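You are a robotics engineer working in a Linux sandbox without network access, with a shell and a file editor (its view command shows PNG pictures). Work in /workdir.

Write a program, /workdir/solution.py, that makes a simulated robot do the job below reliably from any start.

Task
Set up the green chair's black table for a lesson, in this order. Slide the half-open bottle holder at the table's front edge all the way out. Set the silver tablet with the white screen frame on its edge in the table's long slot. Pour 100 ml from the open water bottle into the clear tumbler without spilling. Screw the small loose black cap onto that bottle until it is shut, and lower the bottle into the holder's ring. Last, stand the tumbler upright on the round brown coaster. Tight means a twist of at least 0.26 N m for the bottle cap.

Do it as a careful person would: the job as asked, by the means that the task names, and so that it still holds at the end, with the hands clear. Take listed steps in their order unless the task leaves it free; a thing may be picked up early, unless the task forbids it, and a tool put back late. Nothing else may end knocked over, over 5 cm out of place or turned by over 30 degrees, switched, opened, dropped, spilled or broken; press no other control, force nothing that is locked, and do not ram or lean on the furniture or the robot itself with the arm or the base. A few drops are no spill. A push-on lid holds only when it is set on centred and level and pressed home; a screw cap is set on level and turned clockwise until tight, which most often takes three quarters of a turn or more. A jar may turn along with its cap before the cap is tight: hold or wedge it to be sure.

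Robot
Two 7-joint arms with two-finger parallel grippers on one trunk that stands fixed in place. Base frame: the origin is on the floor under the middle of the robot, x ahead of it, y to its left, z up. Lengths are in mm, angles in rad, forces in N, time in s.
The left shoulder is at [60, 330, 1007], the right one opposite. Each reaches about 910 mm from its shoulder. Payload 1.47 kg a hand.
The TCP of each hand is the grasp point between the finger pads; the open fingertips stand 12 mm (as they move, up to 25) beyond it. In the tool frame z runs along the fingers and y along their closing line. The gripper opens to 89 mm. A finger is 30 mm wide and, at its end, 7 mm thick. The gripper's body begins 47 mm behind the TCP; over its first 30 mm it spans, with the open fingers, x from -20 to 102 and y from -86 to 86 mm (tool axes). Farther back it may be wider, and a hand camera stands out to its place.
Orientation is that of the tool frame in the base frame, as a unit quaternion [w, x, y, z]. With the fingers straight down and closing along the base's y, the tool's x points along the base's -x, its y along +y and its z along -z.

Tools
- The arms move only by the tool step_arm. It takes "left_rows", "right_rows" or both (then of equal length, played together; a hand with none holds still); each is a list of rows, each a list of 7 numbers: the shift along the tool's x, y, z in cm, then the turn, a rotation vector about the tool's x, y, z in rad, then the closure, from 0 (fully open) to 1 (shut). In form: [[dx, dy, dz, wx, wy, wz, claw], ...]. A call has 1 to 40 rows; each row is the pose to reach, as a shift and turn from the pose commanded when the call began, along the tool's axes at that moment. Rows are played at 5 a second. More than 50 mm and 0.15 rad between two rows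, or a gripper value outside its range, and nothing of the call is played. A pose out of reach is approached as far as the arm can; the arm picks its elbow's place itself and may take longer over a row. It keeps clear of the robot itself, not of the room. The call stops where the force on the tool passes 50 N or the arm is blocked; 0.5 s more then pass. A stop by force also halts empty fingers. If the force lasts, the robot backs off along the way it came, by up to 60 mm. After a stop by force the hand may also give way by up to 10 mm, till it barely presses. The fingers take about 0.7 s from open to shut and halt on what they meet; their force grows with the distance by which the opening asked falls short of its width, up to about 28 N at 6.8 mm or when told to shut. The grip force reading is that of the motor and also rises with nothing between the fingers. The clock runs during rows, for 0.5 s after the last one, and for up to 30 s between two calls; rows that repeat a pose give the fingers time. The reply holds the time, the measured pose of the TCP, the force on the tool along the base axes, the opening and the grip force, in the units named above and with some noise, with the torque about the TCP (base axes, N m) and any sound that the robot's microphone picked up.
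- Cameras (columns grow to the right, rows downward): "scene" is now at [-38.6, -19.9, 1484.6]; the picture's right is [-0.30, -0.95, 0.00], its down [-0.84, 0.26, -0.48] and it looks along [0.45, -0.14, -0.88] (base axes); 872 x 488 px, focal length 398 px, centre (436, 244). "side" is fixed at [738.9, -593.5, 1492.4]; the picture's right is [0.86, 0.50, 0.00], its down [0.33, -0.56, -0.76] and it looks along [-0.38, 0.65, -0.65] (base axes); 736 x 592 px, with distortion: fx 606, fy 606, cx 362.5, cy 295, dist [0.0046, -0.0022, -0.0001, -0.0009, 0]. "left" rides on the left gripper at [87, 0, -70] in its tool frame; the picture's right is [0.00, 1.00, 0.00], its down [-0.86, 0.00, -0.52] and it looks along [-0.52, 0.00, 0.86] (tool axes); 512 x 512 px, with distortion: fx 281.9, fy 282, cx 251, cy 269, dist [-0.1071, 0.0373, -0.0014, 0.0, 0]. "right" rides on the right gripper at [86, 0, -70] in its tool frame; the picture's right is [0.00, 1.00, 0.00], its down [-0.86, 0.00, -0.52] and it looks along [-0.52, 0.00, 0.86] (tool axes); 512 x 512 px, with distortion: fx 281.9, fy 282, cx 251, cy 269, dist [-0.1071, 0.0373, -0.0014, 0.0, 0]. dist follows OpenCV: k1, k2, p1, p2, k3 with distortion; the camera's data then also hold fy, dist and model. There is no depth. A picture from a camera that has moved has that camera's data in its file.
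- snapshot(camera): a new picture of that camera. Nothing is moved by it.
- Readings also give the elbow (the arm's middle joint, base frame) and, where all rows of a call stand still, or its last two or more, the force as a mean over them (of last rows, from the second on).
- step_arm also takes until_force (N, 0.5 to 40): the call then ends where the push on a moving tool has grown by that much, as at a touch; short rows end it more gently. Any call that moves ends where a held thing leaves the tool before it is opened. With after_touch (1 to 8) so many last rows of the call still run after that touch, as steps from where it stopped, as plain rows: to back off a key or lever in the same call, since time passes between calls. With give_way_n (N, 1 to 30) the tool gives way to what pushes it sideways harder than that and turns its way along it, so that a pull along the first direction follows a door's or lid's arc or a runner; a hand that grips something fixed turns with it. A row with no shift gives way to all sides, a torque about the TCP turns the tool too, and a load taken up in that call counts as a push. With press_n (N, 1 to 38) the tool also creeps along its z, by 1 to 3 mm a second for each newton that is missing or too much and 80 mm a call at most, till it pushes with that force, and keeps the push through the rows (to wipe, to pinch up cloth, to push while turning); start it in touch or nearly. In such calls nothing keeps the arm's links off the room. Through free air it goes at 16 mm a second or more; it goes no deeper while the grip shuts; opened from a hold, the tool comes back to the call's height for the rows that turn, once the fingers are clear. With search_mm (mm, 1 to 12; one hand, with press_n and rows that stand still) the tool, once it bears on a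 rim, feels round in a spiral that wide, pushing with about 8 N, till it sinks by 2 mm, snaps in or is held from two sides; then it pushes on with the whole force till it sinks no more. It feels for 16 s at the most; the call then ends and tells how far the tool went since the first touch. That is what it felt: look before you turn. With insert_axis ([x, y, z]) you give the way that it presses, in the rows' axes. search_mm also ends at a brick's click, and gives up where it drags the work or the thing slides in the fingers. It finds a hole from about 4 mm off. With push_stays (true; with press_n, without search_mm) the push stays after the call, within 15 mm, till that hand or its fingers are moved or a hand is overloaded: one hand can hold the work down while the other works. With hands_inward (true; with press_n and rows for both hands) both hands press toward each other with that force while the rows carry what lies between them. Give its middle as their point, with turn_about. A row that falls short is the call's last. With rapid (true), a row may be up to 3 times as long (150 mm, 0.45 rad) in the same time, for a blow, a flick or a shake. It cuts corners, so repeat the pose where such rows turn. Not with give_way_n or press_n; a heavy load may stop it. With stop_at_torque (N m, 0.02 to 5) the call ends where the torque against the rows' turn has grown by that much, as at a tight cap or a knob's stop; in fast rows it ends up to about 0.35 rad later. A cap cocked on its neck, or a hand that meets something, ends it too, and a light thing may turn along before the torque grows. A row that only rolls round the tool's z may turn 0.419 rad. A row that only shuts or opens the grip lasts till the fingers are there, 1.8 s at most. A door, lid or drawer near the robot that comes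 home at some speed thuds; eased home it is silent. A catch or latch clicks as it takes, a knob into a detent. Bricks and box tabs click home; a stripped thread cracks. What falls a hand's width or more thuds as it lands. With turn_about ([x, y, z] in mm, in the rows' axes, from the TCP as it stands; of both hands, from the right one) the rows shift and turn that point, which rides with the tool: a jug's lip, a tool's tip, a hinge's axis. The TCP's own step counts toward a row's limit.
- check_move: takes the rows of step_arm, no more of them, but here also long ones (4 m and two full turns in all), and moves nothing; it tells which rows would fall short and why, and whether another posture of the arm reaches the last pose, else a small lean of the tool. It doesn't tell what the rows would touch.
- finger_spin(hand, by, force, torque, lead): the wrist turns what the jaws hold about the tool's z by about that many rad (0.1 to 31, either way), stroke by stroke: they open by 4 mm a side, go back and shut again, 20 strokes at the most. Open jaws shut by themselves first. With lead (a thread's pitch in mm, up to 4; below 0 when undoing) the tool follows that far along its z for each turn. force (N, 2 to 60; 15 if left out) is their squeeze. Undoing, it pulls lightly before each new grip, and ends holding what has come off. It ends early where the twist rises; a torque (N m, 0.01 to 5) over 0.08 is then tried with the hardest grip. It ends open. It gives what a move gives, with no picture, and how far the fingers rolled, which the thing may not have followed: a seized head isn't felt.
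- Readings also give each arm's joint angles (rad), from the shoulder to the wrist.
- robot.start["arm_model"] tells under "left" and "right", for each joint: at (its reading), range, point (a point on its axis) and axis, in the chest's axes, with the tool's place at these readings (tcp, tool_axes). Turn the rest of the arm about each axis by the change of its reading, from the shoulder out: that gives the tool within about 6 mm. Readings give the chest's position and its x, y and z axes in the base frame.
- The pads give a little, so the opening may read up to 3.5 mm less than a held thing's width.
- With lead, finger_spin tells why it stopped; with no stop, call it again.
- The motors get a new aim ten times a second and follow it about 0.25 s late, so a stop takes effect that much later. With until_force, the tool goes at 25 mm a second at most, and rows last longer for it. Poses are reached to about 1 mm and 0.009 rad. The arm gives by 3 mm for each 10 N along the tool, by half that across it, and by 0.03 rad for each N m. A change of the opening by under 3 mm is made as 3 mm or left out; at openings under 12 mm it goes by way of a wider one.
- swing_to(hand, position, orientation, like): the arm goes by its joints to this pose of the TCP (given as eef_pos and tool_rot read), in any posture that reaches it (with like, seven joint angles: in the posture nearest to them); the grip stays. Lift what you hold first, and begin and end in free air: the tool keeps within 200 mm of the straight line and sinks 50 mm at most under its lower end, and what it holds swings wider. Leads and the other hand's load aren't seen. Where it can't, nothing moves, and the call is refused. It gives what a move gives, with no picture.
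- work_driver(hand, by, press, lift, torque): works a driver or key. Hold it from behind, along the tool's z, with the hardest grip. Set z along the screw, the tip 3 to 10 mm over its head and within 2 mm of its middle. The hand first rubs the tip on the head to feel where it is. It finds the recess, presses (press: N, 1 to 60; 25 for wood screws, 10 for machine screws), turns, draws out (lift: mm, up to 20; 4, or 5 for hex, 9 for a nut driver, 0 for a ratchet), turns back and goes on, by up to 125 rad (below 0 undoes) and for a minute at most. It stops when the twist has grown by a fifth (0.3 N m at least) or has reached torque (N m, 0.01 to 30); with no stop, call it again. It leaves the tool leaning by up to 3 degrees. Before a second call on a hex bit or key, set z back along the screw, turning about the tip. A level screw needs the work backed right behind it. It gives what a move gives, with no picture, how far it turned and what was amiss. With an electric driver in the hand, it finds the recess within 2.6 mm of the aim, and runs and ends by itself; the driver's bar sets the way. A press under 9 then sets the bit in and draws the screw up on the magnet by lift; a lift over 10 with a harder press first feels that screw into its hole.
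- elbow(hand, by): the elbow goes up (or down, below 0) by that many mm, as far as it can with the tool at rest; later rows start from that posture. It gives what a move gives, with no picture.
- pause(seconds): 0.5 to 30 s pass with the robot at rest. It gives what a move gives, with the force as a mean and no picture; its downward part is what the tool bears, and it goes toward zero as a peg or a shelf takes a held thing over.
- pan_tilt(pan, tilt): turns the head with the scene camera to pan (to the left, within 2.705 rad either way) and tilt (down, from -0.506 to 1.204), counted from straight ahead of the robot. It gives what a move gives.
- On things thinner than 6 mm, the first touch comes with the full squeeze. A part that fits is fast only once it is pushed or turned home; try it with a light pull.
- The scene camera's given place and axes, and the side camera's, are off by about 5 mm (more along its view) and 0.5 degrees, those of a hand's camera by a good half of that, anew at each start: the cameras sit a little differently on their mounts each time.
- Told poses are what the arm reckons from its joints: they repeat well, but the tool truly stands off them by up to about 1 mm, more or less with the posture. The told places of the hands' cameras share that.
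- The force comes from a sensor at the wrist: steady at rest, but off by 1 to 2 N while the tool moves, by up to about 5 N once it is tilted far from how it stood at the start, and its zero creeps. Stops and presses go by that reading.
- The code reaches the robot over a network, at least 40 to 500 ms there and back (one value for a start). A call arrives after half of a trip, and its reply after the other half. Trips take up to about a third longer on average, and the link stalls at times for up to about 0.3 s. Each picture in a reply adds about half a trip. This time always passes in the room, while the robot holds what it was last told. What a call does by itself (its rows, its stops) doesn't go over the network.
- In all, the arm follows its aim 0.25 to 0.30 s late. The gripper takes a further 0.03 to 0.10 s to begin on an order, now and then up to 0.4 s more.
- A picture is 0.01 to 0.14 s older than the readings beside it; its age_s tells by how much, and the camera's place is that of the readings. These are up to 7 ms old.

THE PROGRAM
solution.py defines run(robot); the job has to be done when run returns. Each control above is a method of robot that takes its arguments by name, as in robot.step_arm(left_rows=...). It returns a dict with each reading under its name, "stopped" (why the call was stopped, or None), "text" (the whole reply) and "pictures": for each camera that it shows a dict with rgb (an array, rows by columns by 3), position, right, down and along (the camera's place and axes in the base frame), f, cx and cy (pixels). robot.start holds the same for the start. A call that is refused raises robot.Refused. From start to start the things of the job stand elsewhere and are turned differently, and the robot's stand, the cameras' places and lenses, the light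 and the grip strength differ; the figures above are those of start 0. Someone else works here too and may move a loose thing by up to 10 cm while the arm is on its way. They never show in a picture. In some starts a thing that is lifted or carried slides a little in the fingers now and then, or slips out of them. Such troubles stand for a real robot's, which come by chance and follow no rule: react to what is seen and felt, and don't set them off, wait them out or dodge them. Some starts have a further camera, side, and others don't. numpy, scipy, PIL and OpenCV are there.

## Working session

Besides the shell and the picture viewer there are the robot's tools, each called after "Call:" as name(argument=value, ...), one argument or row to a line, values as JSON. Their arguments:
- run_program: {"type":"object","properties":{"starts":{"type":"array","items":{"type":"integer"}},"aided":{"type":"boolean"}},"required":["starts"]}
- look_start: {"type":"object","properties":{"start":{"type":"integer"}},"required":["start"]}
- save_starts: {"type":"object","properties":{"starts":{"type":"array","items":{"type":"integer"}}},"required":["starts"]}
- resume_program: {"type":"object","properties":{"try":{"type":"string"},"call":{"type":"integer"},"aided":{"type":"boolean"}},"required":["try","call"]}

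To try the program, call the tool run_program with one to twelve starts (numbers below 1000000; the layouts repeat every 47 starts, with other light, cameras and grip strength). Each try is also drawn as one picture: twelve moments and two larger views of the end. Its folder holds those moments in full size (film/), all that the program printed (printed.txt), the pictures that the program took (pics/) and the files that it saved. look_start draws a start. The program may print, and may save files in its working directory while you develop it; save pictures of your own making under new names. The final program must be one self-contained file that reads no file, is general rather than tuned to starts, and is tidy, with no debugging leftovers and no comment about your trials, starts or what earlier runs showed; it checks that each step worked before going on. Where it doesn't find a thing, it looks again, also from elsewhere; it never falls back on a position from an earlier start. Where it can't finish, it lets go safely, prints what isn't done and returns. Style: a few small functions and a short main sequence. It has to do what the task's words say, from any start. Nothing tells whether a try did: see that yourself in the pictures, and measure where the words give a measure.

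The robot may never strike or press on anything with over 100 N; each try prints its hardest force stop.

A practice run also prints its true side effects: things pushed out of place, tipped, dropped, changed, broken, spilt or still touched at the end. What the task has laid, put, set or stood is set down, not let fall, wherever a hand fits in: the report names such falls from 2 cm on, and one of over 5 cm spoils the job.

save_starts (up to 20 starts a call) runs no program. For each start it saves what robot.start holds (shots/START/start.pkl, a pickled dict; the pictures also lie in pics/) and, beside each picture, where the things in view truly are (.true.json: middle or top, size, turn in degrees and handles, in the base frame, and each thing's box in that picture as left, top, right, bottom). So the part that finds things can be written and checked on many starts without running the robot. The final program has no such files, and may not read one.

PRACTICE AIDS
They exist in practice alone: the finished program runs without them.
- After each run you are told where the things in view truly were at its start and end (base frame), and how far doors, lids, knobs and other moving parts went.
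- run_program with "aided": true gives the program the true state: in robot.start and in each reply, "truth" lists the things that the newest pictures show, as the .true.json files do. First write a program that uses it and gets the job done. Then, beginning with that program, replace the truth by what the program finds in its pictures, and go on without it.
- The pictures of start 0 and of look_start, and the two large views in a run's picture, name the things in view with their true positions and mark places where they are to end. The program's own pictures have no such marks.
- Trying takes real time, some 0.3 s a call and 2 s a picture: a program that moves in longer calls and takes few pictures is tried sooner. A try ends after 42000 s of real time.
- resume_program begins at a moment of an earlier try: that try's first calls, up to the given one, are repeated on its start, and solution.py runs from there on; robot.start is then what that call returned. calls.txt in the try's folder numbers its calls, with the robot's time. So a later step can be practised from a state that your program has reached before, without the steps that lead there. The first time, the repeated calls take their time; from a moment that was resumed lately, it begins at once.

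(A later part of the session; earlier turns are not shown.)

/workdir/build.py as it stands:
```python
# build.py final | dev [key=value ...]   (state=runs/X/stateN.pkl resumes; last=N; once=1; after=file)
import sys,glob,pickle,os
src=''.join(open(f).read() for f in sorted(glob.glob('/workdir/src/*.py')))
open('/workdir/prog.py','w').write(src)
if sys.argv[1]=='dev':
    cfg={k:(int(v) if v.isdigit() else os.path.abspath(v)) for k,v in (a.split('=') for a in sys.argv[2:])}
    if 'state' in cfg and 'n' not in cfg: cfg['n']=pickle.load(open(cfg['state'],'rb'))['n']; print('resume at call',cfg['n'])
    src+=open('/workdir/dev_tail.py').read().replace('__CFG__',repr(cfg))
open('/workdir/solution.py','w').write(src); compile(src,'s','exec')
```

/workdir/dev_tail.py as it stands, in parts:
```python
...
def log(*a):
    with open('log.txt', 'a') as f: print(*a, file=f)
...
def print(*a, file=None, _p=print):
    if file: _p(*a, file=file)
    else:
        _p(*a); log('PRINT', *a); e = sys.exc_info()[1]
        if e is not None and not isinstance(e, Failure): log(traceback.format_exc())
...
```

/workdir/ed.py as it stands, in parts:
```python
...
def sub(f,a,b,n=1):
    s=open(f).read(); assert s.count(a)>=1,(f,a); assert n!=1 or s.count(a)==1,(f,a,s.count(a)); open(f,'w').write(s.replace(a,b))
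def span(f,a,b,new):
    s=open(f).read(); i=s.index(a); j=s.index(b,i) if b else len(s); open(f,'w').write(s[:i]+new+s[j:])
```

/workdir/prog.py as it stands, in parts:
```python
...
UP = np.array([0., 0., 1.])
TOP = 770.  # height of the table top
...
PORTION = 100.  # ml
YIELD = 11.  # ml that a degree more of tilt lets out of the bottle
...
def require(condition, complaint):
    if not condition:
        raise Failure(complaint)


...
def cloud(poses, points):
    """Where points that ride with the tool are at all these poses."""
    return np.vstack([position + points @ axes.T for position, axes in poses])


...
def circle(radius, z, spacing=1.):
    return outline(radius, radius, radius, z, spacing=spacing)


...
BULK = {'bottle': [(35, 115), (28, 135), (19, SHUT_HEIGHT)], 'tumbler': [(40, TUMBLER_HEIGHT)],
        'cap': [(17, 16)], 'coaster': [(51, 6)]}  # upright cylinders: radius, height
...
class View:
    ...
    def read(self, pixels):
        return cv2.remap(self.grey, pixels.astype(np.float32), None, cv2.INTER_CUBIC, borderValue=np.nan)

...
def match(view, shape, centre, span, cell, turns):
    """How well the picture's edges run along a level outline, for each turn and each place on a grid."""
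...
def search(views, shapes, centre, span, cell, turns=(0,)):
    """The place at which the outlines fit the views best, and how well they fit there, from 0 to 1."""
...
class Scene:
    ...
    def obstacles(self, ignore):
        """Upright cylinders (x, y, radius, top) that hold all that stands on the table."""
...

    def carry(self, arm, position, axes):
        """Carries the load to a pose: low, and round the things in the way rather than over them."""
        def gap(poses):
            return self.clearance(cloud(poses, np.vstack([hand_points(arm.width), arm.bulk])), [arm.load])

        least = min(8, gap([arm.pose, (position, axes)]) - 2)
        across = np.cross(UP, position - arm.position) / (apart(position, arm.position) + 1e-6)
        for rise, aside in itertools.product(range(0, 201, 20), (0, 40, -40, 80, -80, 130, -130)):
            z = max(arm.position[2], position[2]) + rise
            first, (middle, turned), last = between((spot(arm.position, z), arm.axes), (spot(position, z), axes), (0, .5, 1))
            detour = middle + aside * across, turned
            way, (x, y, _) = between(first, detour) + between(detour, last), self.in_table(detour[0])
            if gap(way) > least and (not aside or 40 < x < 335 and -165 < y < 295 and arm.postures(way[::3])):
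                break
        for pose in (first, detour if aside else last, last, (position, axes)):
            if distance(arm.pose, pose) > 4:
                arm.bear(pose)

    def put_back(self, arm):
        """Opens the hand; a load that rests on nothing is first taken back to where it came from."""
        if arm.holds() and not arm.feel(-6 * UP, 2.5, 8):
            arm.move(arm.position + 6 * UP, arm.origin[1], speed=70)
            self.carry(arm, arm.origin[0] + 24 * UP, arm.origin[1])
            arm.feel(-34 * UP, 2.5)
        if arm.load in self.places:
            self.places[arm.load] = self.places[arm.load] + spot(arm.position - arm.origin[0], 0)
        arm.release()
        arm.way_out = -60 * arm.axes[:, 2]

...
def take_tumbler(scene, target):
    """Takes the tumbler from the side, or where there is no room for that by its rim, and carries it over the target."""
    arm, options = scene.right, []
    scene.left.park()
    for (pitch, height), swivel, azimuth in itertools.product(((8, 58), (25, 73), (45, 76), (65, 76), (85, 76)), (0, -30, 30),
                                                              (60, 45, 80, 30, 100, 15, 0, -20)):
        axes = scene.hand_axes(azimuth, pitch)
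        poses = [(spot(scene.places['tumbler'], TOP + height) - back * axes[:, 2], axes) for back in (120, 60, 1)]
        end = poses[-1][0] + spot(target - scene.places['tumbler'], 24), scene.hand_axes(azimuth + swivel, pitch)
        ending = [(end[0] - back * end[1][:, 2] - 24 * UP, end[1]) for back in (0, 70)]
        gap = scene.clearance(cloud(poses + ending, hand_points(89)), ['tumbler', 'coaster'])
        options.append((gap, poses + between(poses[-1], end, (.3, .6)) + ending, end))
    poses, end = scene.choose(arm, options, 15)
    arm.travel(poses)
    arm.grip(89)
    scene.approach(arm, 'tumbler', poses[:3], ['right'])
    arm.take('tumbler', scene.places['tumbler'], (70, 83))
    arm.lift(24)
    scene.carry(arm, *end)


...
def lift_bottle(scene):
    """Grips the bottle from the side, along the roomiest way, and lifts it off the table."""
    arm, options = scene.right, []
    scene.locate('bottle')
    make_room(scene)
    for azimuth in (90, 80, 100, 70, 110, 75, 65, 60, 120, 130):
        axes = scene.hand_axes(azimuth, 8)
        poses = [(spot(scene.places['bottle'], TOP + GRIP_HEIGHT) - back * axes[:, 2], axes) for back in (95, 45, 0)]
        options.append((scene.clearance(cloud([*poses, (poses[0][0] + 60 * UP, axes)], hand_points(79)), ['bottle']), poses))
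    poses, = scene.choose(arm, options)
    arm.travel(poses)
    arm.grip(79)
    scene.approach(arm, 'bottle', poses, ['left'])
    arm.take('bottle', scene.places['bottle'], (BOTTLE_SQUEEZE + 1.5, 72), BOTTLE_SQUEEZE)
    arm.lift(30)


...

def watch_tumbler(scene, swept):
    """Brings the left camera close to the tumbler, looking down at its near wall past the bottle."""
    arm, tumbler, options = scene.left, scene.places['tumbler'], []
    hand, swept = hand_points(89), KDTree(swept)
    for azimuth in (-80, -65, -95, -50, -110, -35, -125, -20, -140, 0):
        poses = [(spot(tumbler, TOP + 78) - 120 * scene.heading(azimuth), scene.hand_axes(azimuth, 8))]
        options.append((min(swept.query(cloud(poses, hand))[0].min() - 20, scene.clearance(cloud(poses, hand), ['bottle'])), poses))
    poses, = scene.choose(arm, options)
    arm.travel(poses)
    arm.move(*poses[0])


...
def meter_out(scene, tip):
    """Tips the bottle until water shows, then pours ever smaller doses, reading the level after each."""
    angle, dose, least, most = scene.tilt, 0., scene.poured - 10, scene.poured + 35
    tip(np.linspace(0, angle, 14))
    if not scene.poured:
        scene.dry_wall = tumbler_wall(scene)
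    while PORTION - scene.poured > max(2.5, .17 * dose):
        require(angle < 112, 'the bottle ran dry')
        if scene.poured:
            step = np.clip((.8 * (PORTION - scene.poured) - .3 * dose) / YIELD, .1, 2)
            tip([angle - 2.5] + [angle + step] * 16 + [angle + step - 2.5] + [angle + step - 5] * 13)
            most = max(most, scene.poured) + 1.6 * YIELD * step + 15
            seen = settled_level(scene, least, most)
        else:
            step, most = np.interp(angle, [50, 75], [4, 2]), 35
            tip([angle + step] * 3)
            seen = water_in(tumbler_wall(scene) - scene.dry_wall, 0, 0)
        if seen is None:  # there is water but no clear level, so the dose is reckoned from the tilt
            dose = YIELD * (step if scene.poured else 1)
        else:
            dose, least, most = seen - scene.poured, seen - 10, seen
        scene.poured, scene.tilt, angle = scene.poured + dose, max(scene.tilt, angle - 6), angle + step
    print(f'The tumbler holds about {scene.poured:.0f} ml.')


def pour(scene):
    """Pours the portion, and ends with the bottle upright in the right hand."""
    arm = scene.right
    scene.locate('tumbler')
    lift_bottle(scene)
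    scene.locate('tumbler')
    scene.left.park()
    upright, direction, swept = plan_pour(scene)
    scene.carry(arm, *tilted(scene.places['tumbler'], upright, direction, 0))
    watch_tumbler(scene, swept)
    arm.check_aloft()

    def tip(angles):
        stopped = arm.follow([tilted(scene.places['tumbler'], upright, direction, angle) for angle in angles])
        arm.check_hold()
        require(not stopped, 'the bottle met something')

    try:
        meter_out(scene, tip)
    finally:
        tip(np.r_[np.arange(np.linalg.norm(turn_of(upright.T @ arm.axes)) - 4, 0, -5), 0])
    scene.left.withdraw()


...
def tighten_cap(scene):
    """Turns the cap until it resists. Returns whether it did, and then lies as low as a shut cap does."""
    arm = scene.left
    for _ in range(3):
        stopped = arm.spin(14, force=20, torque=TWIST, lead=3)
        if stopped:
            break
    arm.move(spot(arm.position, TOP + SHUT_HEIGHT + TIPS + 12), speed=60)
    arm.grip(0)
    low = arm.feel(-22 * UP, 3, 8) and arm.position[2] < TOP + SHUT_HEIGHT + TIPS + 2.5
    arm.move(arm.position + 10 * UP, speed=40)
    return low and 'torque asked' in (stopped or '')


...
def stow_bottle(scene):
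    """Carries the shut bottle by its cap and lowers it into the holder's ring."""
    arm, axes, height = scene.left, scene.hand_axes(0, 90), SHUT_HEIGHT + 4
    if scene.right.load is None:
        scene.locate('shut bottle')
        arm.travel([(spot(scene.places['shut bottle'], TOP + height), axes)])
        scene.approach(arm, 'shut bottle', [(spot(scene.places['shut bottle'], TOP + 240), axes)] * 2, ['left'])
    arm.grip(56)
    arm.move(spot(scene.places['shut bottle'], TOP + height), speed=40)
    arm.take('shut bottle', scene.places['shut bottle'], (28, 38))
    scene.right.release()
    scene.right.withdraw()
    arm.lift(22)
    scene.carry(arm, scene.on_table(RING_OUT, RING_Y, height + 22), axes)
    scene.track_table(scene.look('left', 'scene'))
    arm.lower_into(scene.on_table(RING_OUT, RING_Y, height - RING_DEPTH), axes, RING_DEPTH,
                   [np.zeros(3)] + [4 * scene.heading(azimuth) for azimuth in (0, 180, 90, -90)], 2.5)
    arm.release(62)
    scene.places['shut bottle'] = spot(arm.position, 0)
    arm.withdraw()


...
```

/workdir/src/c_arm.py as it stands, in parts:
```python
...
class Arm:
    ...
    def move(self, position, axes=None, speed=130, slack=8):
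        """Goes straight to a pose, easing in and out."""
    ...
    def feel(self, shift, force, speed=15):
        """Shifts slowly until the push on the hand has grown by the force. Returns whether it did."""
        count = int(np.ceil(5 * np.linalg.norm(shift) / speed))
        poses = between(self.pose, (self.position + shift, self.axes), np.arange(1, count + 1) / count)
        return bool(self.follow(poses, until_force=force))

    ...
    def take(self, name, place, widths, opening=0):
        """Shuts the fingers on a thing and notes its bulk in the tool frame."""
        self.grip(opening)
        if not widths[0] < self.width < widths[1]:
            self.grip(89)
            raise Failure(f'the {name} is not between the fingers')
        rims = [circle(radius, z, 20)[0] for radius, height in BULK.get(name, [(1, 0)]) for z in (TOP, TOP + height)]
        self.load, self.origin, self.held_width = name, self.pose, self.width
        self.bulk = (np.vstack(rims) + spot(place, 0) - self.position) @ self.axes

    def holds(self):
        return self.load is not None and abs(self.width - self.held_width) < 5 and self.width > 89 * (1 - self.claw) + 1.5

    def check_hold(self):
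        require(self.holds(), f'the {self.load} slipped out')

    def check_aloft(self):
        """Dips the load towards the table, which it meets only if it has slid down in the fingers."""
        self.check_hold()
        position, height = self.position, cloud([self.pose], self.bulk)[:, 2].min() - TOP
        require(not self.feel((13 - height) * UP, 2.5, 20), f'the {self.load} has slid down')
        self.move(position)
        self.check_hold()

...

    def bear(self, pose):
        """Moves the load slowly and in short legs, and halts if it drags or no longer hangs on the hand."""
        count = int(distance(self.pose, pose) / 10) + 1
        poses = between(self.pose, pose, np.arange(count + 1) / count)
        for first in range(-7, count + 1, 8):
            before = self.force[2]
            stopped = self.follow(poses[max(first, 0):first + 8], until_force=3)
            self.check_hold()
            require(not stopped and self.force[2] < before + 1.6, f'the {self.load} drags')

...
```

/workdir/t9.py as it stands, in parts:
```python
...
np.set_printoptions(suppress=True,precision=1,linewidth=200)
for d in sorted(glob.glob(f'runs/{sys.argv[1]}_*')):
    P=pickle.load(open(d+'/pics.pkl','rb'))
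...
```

```bash
cd /workdir; python - <<'E'
from ed import *
span(C,"    def check_aloft(self):","    def bear(self, pose):","")
sub(C,"rims = [circle(radius, z, 20)[0] for radius, height in BULK.get(name, [(1, 0)]) for z in (TOP, TOP + height)]",
 "rims = [circle(size, z, 20)[0] for radius, height in BULK.get(name, [(1, 0)])\n                for size, z in ((radius / 3, TOP), (radius, TOP), (radius, TOP + height))]")
sub(D,"    def carry(self, arm, position, axes):",'''    def ground(self, arm):
        """The height of what lies under the load: the table or a low thing on it."""
        x, y, z = cloud([arm.pose], arm.bulk).T
        return max([TOP] + [top for middle_x, middle_y, radius, top in self.obstacles([arm.load])
                            if top < z.min() + 8 and np.hypot(x - middle_x, y - middle_y).min() < radius + 6])

    def check_aloft(self, arm):
        """Dips the load towards the ground, which it meets only if it has slid down in the fingers."""
        arm.check_hold()
        position, height = arm.position, cloud([arm.pose], arm.bulk)[:, 2].min() - self.ground(arm)
        require(not arm.feel(min(13 - height, -3) * UP, 2.5, 20), f'the {arm.load} has slid down')
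        arm.move(position)
        arm.check_hold()

    def lift(self, arm, height):
        arm.move(arm.position + height * UP, speed=30)
        self.check_aloft(arm)

    def carry(self, arm, position, axes):''')
sub(D,'''"""Opens the hand; a load that rests on nothing is first taken back to where it came from."""
        if arm.holds() and not arm.feel(-6 * UP, 2.5, 8):''','''"""Opens the hand; a load that doesn't rest on the table is first taken back to where it came from."""
        if arm.holds() and (self.ground(arm) > TOP + 8 or not arm.feel(-6 * UP, 2.5, 8)):''')
sub(Es,"arm.lift(24)","scene.lift(arm, 24)")
sub(Es,"arm.lift(30)","scene.lift(arm, 30)")
sub(Es,"arm.lift(22)","scene.lift(arm, 22)")
sub(Es,"    arm.check_aloft()\n","    scene.check_aloft(arm)\n")
sub(Es,"""            step = np.clip((.8 * (PORTION - scene.poured) - .3 * dose) / YIELD, .1, 2)
            tip([angle - 2.5] + [angle + step] * 16 + [angle + step - 2.5] + [angle + step - 5] * 13)""",
"""            missing = PORTION - scene.poured
            step, dwell = np.clip((.8 * missing - .3 * dose) / YIELD, .1, 2), int(np.clip(missing, 6, 16))
            tip([angle - 2.5] + [angle + step] * dwell + [angle + step - 2.5] + [angle + step - 5] * 13)""")
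sub(Es,"max(2.5, .17 * dose)","max(3, .17 * dose)")
E
cat ed.py; grep -n "def bear" -B6 src/c_arm.py; python build.py dev
```

```text
A,B,C,D,Es=['/workdir/src/'+x for x in ('a_geometry.py','b_vision.py','c_arm.py','d_scene.py','e_steps.py')]
def sub(f,a,b,n=1):
    s=open(f).read(); assert s.count(a)>=1,(f,a); assert n!=1 or s.count(a)==1,(f,a,s.count(a)); open(f,'w').write(s.replace(a,b))
def span(f,a,b,new):
    s=open(f).read(); i=s.index(a); j=s.index(b,i) if b else len(s); open(f,'w').write(s[:i]+new+s[j:])
156-    def holds(self):
157-        return self.load is not None and abs(self.width - self.held_width) < 5 and self.width > 89 * (1 - self.claw) + 1.5
158-
159-    def check_hold(self):
160-        require(self.holds(), f'the {self.load} slipped out')
161-
162:    def bear(self, pose):
```

```bash
cd /workdir; for s in 117 119 201 204 156 107; do echo == $s; grep -E 'TRUE|PRINT|NO |REFUSED' runs/037_start$s/log.txt | grep -v -E 'water bottle moved|tablet moved' | cut -c1-150 | awk '{printf "%s; ", $0}' | sed 's/  */ /g' | cut -c1-1500; echo; done
```

```text
== 117
 TRUE #57 coaster moved [ -3. -23. 0.] to [ 666. -142. 773.]; PRINT The tumbler holds about 108 ml.; TRUE #229 bottle cap moved [ 1. 0. 198.] to [571. 149. 975.]; TRUE #230 bottle cap moved [ -36. -198. 0.] to [535. -49. 975.]; TRUE #231 bottle cap moved [ 0. 0. -15.] to [535. -49. 960.]; TRUE #232 bottle cap moved [ 0. 0. -16.] to [535. -49. 944.]; TRUE #245 bottle cap moved [ 1. 0. 22.] to [535. -49. 962.]; TRUE #246 bottle cap moved [ 0. 0. -9.] to [535. -49. 953.]; TRUE #247 bottle cap moved [ 0. -1. 8.] to [535. -50. 961.]; TRUE #249 bottle cap moved [-24. 25. 1.] to [511. -24. 962.]; TRUE #250 bottle cap moved [-25. 26. 0.] to [486. 2. 962.]; TRUE #251 bottle cap moved [-23. 25. -1.] to [463.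 27. 961.]; TRUE #252 bottle cap moved [-24. 24. 1.] to [439. 51. 962.]; TRUE #253 bottle cap moved [-25. 26. -1.] to [414. 77. 961.]; TRUE #254 bottle cap moved [-23. 26. 1.] to [391. 103. 962.]; TRUE #255 bottle cap moved [-25. 25. 0.] to [366. 128. 962.]; TRUE #256 bottle cap moved [-23. 25. 0.] to [343. 153. 962.]; TRUE #257 bottle cap moved [-10. 10. 0.] to [333. 163. 962.]; TRUE #260 bottle cap moved [ 0. -1. -11.] to [333. 162. 951.]; TRUE #261 bottle cap moved [ 0. 1. -71.] to [333. 163. 880.]; TRUE #281 tumbler moved [ 0. 0. 23.] to [726. 192. 839.]; TRUE #282 tumbler moved [ 0. 0. -10.] to [726. 192. 829.]; TRUE #283 tumbler moved [ 1. 0. 11.] to [727. 192. 840.]; TRUE #285 tumbler moved [-15. -77. 0.] to [712. 115. 840.]; TRUE #286 tumbler moved [-13. -77. 0.] to [699. 38

== 119
PRINT Could not pour the water: the right hand finds no room.; TRUE #120 tumbler moved [ 0. 0. 23.] to [643. -8. 839.]; TRUE #121 tumbler moved [ 0. 0. -10.] to [643. -8. 829.]; TRUE #122 tumbler moved [ 0. 0. 10.] to [643. -8. 839.]; TRUE #124 tumbler moved [12. 75. 0.] to [655. 67. 839.]; TRUE #125 tumbler moved [ 8. 57. 1.] to [663. 124. 840.]; TRUE #126 tumbler moved [ 1. 0. -24.] to [664. 124. 816.]; PRINT The tumbler holds about 99 ml.; TRUE #245 bottle cap moved [ -1. 0. 197.] to [519. 149. 975.]; TRUE #246 bottle cap moved [ -8. -159. -1.] to [511. -10. 974.]; TRUE #247 bottle cap moved [ 0. 1. -15.] to [511. -9. 959.]; TRUE #249 bottle cap moved [ 1. -1. -8.] to [512. -10. 944.]; TRUE #261 bottle cap moved [ 0. 0. 21.] to [512. -10. 961.]; TRUE #262 bottle cap moved [-1. 0. -8.] to [511. -10. 953.]; TRUE #263 bottle cap moved [0. 0. 9.] to [511. -10. 962.]; TRUE #265 bottle cap moved [-27. 20. 0.] to [484. 11. 962.]; TRUE #266 bottle cap moved [-28. 21. -1.] to [456. 32. 961.];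 TRUE #267 bottle cap moved [-27. 20. 1.] to [429. 52. 962.]; TRUE #268 bottle cap moved [-28. 21. 0.] to [401. 73. 962.]; TRUE #269 bottle cap moved [-27. 21. 0.] to [374. 94. 962.]; TRUE #270 bottle cap moved [-29. 20. 0.] to [345. 114. 962.]; TRUE #271 bottle cap moved [-27. 22. -1.] to [318. 136. 961.]; TRUE #272 bottle cap moved [-28. 21. 2.] to [290. 157. 963.]; TRUE #273 bottle cap moved [-7. 4. -1.] to [283. 161. 962.]; TRUE #276 bottle cap moved [ 0. 2. -11.] to [283. 163. 951.]; TRUE 

== 201
PRINT Could not pour the water: the right hand finds no room.; TRUE #121 tumbler moved [ 0. 0. 23.] to [587. -5. 839.]; TRUE #122 tumbler moved [ 0. 0. -11.] to [587. -5. 828.]; TRUE #123 tumbler moved [ 0. 0. 11.] to [587. -5. 839.]; TRUE #125 tumbler moved [21. 75. 1.] to [608. 70. 840.]; TRUE #126 tumbler moved [19. 74. 2.] to [627. 144. 842.]; TRUE #127 tumbler moved [ 0. 1. -25.] to [627. 145. 817.]; PRINT The tumbler holds about 99 ml.; TRUE #246 bottle cap moved [ 0. -1. 199.] to [470. 149. 977.]; TRUE #247 bottle cap moved [ -8. -160. -1.] to [462. -11. 976.]; TRUE #248 bottle cap moved [ 0. 0. -16.] to [462. -11. 960.]; TRUE #249 bottle cap moved [ 0. 0. -16.] to [462. -11. 944.]; TRUE #262 bottle cap moved [ 1. 0. 22.] to [462. -11. 962.]; TRUE #263 bottle cap moved [-1. 0. -9.] to [461. -11. 953.]; TRUE #264 bottle cap moved [1. 0. 9.] to [462. -11. 962.]; TRUE #266 bottle cap moved [-27. 21. 0.] to [435. 10. 962.]; TRUE #267 bottle cap moved [-28. 20. 0.] to [407. 30. 962.]; TRUE #268 bottle cap moved [-27. 21. 0.] to [380. 51. 962.]; TRUE #269 bottle cap moved [-27. 20. 1.] to [353. 71. 963.]; TRUE #270 bottle cap moved [-27. 21. -1.] to [326. 92. 962.]; TRUE #271 bottle cap moved [-28. 21. 1.] to [298. 113. 963.]; TRUE #272 bottle cap moved [-28. 20. -2.] to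 [270. 133. 961.]; TRUE #273 bottle cap moved [-27. 21. 1.] to [243. 154. 962.]; TRUE #274 bottle cap moved [-9. 8. 1.] to [234. 162. 963.]; TRUE #277 bottle cap moved [ 0. 0. -11.] to [234. 162. 952.]; TRUE 

== 204
 TRUE #57 coaster moved [ 1. -36. 0.] to [ 562. -145. 773.]; PRINT The tumbler holds about 99 ml.; TRUE #204 bottle cap moved [ 0. 0. 197.] to [470. 200. 975.]; TRUE #205 bottle cap moved [ -6. -200. 1.] to [464. 0. 976.]; TRUE #206 bottle cap moved [ 0. 0. -16.] to [464. 0. 960.]; TRUE #207 bottle cap moved [ 0. 0. -16.] to [464. 0. 944.]; TRUE #220 bottle cap moved [ 0. 0. 22.] to [463. -1. 962.]; TRUE #221 bottle cap moved [ 0. 0. -9.] to [463. -1. 953.]; TRUE #222 bottle cap moved [0. 0. 9.] to [463. -1. 962.]; TRUE #224 bottle cap moved [-27. 25. -1.] to [436. 24. 961.]; TRUE #225 bottle cap moved [-28. 25. 1.] to [408. 49. 962.]; TRUE #226 bottle cap moved [-27. 25. 0.] to [381. 74. 962.]; TRUE #227 bottle cap moved [-26. 26. -1.] to [355. 100. 961.]; TRUE #228 bottle cap moved [-27. 25. 1.] to [328. 125. 962.]; TRUE #229 bottle cap moved [-29. 26. -1.] to [299. 151. 961.]; TRUE #230 bottle cap moved [-27. 25. 1.] to [272. 176. 962.]; TRUE #231 bottle cap moved [-27. 26. 0.] to [245. 202. 962.]; TRUE #232 bottle cap moved [-10. 9. 0.] to [235. 211. 962.]; TRUE #235 bottle cap moved [ 0. 3. -10.] to [235. 214. 952.]; TRUE #236 bottle cap moved [ 1. -1. -72.] to [236. 213. 880.]; TRUE #256 tumbler moved [-1. 0. 24.] to [583. 69. 840.]; TRUE #257 tumbler moved [ 1. 0. -12.] to [584. 69. 828.]; TRUE #258 tumbler moved [ 0. 0. 12.] to [584. 69. 840.]; TRUE #260 tumbler moved [ -9. -78. 0.] to [575. -9. 840.]; TRUE #261 tumbler moved [ -7. -78. 0.] to [568. -87. 840.]; TRUE #

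== 156
 TRUE #113 tumbler moved [ 0. 0. 23.] to [439. 63. 839.]; TRUE #114 tumbler moved [ 0. 0. -10.] to [439. 63. 829.]; TRUE #115 tumbler moved [ 0. -1. 10.] to [439. 62. 839.]; TRUE #117 tumbler moved [49. 57. 0.] to [488. 120. 839.]; TRUE #118 tumbler moved [43. 50. 1.] to [531. 170. 840.]; TRUE #120 tumbler moved [ 71. -24. 0.] to [603. 146. 840.]; TRUE #121 tumbler moved [ 63. -23. -1.] to [666. 123. 839.]; TRUE #122 tumbler moved [ 0. 0. -23.] to [666. 123. 816.]; PRINT The tumbler holds about 101 ml.; TRUE #245 bottle cap moved [ -1. -1. 197.] to [519. 148. 975.]; TRUE #246 bottle cap moved [ -7. -157. 0.] to [512. -9. 975.]; TRUE #247 bottle cap moved [ 0. 0. -14.] to [512. -9. 961.]; TRUE #248 bottle cap moved [ 0. -1. -17.] to [512. -10. 944.]; TRUE #261 bottle cap moved [ 0. 0. 22.] to [512. -10. 962.]; TRUE #262 bottle cap moved [ 0. 0. -10.] to [512. -10. 952.]; TRUE #263 bottle cap moved [ 0. 0. 10.] to [512. -10. 962.]; TRUE #265 bottle cap moved [-28. 21. 0.] to [484. 11. 962.]; TRUE #266 bottle cap moved [-26. 20. 1.] to [458. 31. 963.]; TRUE #267 bottle cap moved [-28. 21. 0.] to [430. 52. 963.]; TRUE #268 bottle cap moved [-27. 20. 0.] to [403. 72. 963.]; TRUE #269 bottle cap moved [-27. 20. 0.] to [376. 92. 963.]; TRUE #270 bottle cap moved [-28. 20. -1.] to [348. 112. 962.]; TRUE #271 bottle cap moved [-26. 22. 1.] to [322. 134. 963.]; TRUE #272 bottle cap moved [-28. 20. -1.] to [294. 154. 962.]; TRUE #273 bottle cap moved [-9. 7. 1.] to [285. 161. 963.]; TRU

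== 107
PRINT Could not pour the water: the right hand finds no room.; TRUE #121 tumbler moved [ 0. 0. 24.] to [590. -5. 840.]; TRUE #122 tumbler moved [ 1. -2. -11.] to [591. -7. 829.]; TRUE #123 tumbler moved [-1. 0. 12.] to [590. -7. 841.]; TRUE #125 tumbler moved [18. 74. 1.] to [608. 67. 841.]; TRUE #126 tumbler moved [17. 76. 0.] to [625. 143. 841.]; TRUE #127 tumbler moved [ 1. 0. -24.] to [626. 143. 817.]; PRINT The tumbler holds about 100 ml.; TRUE #243 bottle cap moved [ 0. -1. 199.] to [471. 150. 976.]; TRUE #244 bottle cap moved [ -9. -159. 1.] to [462. -9. 977.]; TRUE #245 bottle cap moved [ -1. 0. -14.] to [461. -9. 963.]; TRUE #246 bottle cap moved [ 0. -1. -19.] to [461. -10. 944.]; TRUE #259 bottle cap moved [ 0. 0. 21.] to [462. -10. 961.]; TRUE #260 bottle cap moved [-1. 0. -8.] to [461. -10. 953.]; TRUE #261 bottle cap moved [1. 0. 8.] to [462. -10. 961.]; TRUE #263 bottle cap moved [-27. 21. 0.] to [435. 11. 962.]; TRUE #264 bottle cap moved [-27. 19. -2.] to [408. 30. 960.]; TRUE #265 bottle cap moved [-28. 20. 2.] to [380. 50. 962.]; TRUE #266 bottle cap moved [-27. 21. -1.] to [353. 71. 961.]; TRUE #267 bottle cap moved [-27. 20. 1.] to [326. 91. 962.]; TRUE #268 bottle cap moved [-28. 20. 0.] to [298. 111. 962.]; TRUE #269 bottle cap moved [-27. 21. -1.] to [271. 132. 961.]; TRUE #270 bottle cap moved [-27. 20. 1.] to [244. 152. 962.]; TRUE #271 bottle cap moved [-11. 7. -1.] to [233. 159. 961.]; TRUE #274 bottle cap moved [ 0. 1. -10.] to [234. 160. 952.]; T
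```

```bash
cd /workdir; cat > anom.py <<'E'
# compact anomalies of a run: python anom.py RUN
import sys,glob,re
for d in sorted(glob.glob(f'runs/{sys.argv[1]}_*')):
    try: L=open(d+'/log.txt').read().split('\n')
    except OSError: print(d,'no log'); continue
    o=[]; w=[]
    for i,l in enumerate(L):
        m=re.match(r'  TRUE #(\d+) (.*) moved (\[.*?\])',l)
        if m:
            nxt=next((x for x in L[i:] if x.startswith('#')),''); who=nxt.split()[2] if nxt else ''
            same=nxt.startswith('#'+m[1]+' ')
            if not same or not re.match(r'lift|check_aloft|carry|tip|lower_into|seat_cap|stand_tablet|set_|tighten|serve|push_tablet/move',who) or m[2]=='coaster':
                if not(m[2]=='water bottle' and 'step 3' in ''.join(L[:i]) and 'watch_tumbler' in ''.join(L[:i]) and 'step 4' not in ''.join(L[:i])): o.append(f'#{m[1]} {m[2]} {m[3]} {who}')
        elif l.startswith('PRINT') and 'holds about' not in l: o.append(l[6:110])
        elif 'REFUSED' in l: o.append(l[:60])
        elif ' NO ' in l: o.append(' '.join(l.split()[:8]))
        elif l.startswith('  water'): w.append(l.split()[1])
        elif 'Traceback' in l: o.append('TRACEBACK')
        elif 'err [' in l:
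            e=[float(x) for x in l.split('err [')[1].split(']')[0].split()]
            if max(map(abs,e))>4.5 and 'ring' not in l: o.append(f'err {l.split()[1]} {e}')
        if 'fingers rolled' in l: w.append('roll'+re.search(r'rolled: ([-\d.]+)',l)[1][:4]+('' if 'torque asked' in l else '!'))
    print(d.split('_')[1],' '.join(w),'|',re.sub(' +',' ','; '.join(dict.fromkeys(o)))[:int(sys.argv[2]) if len(sys.argv)>2 else 600])
E
python anom.py 037 300
```

```text
start107 None 55.8 55.0 83.5 81.7 99.7 99.6 roll8.88 | err table [-5.5, 0.7]; Could not pour the water: the right hand finds no room.; err tumbler [5.8, -2.8]
start112  | #57 coaster [ -8. -29. 0.] push_tablet/move; Could not pour the water: the bottle has slid down.; #127 bottle cap [-4. 8. 1.] release/grip; see bottle l span 12 score 0.14/0.25 NO; err bottle [15.3, -22.5]; err bottle [15.5, -20.9]; err bottle [15.7, -21.2]; err bottle [15.5, -20.8]; see bottle l sp
start117 None 55.6 53.2 80.9 80.9 96.5 96.5 107.7 107.7 roll8.88 | err table [0.4, -4.8]; #57 coaster [ -3. -23. 0.] push_tablet/move
start119 None 66.7 65.1 87.8 88.6 94.8 96.4 100.7 99.1 roll8.88 | Could not pour the water: the right hand finds no room.; #249 bottle cap [ 1. -1. -8.] screw_cap_on/seat_cap; err coaster [-1.6, 5.8]; err coaster [-2.3, 6.7]
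start156 None 30.5 33.7 32.9 66.3 65.5 89.0 89.0 96.7 95.0 101.0 101.0 roll9.40 | 
start201 None 59.6 57.2 84.2 85.0 102.3 98.9 102.3 98.9 98.9 roll8.74 | Could not pour the water: the right hand finds no room.; err coaster [-2.0, 5.1]
start202  | Could not pour the water: the bottle has slid down.; see bottle l span 12 score 0.15/0.25 NO; err bottle [2.9, -25.0]; err bottle [3.3, -26.1]; err bottle [3.3, -26.0]; see bottle l span 12 score 0.28/0.34 NO; Could not pour the water: the bottle is no longer where it was.; err bottle [3.1, -26.1]; 
start204 None 62.8 62.8 85.3 83.0 99.1 99.1 roll8.90 | #57 coaster [ 1. -36. 0.] push_tablet/move
```

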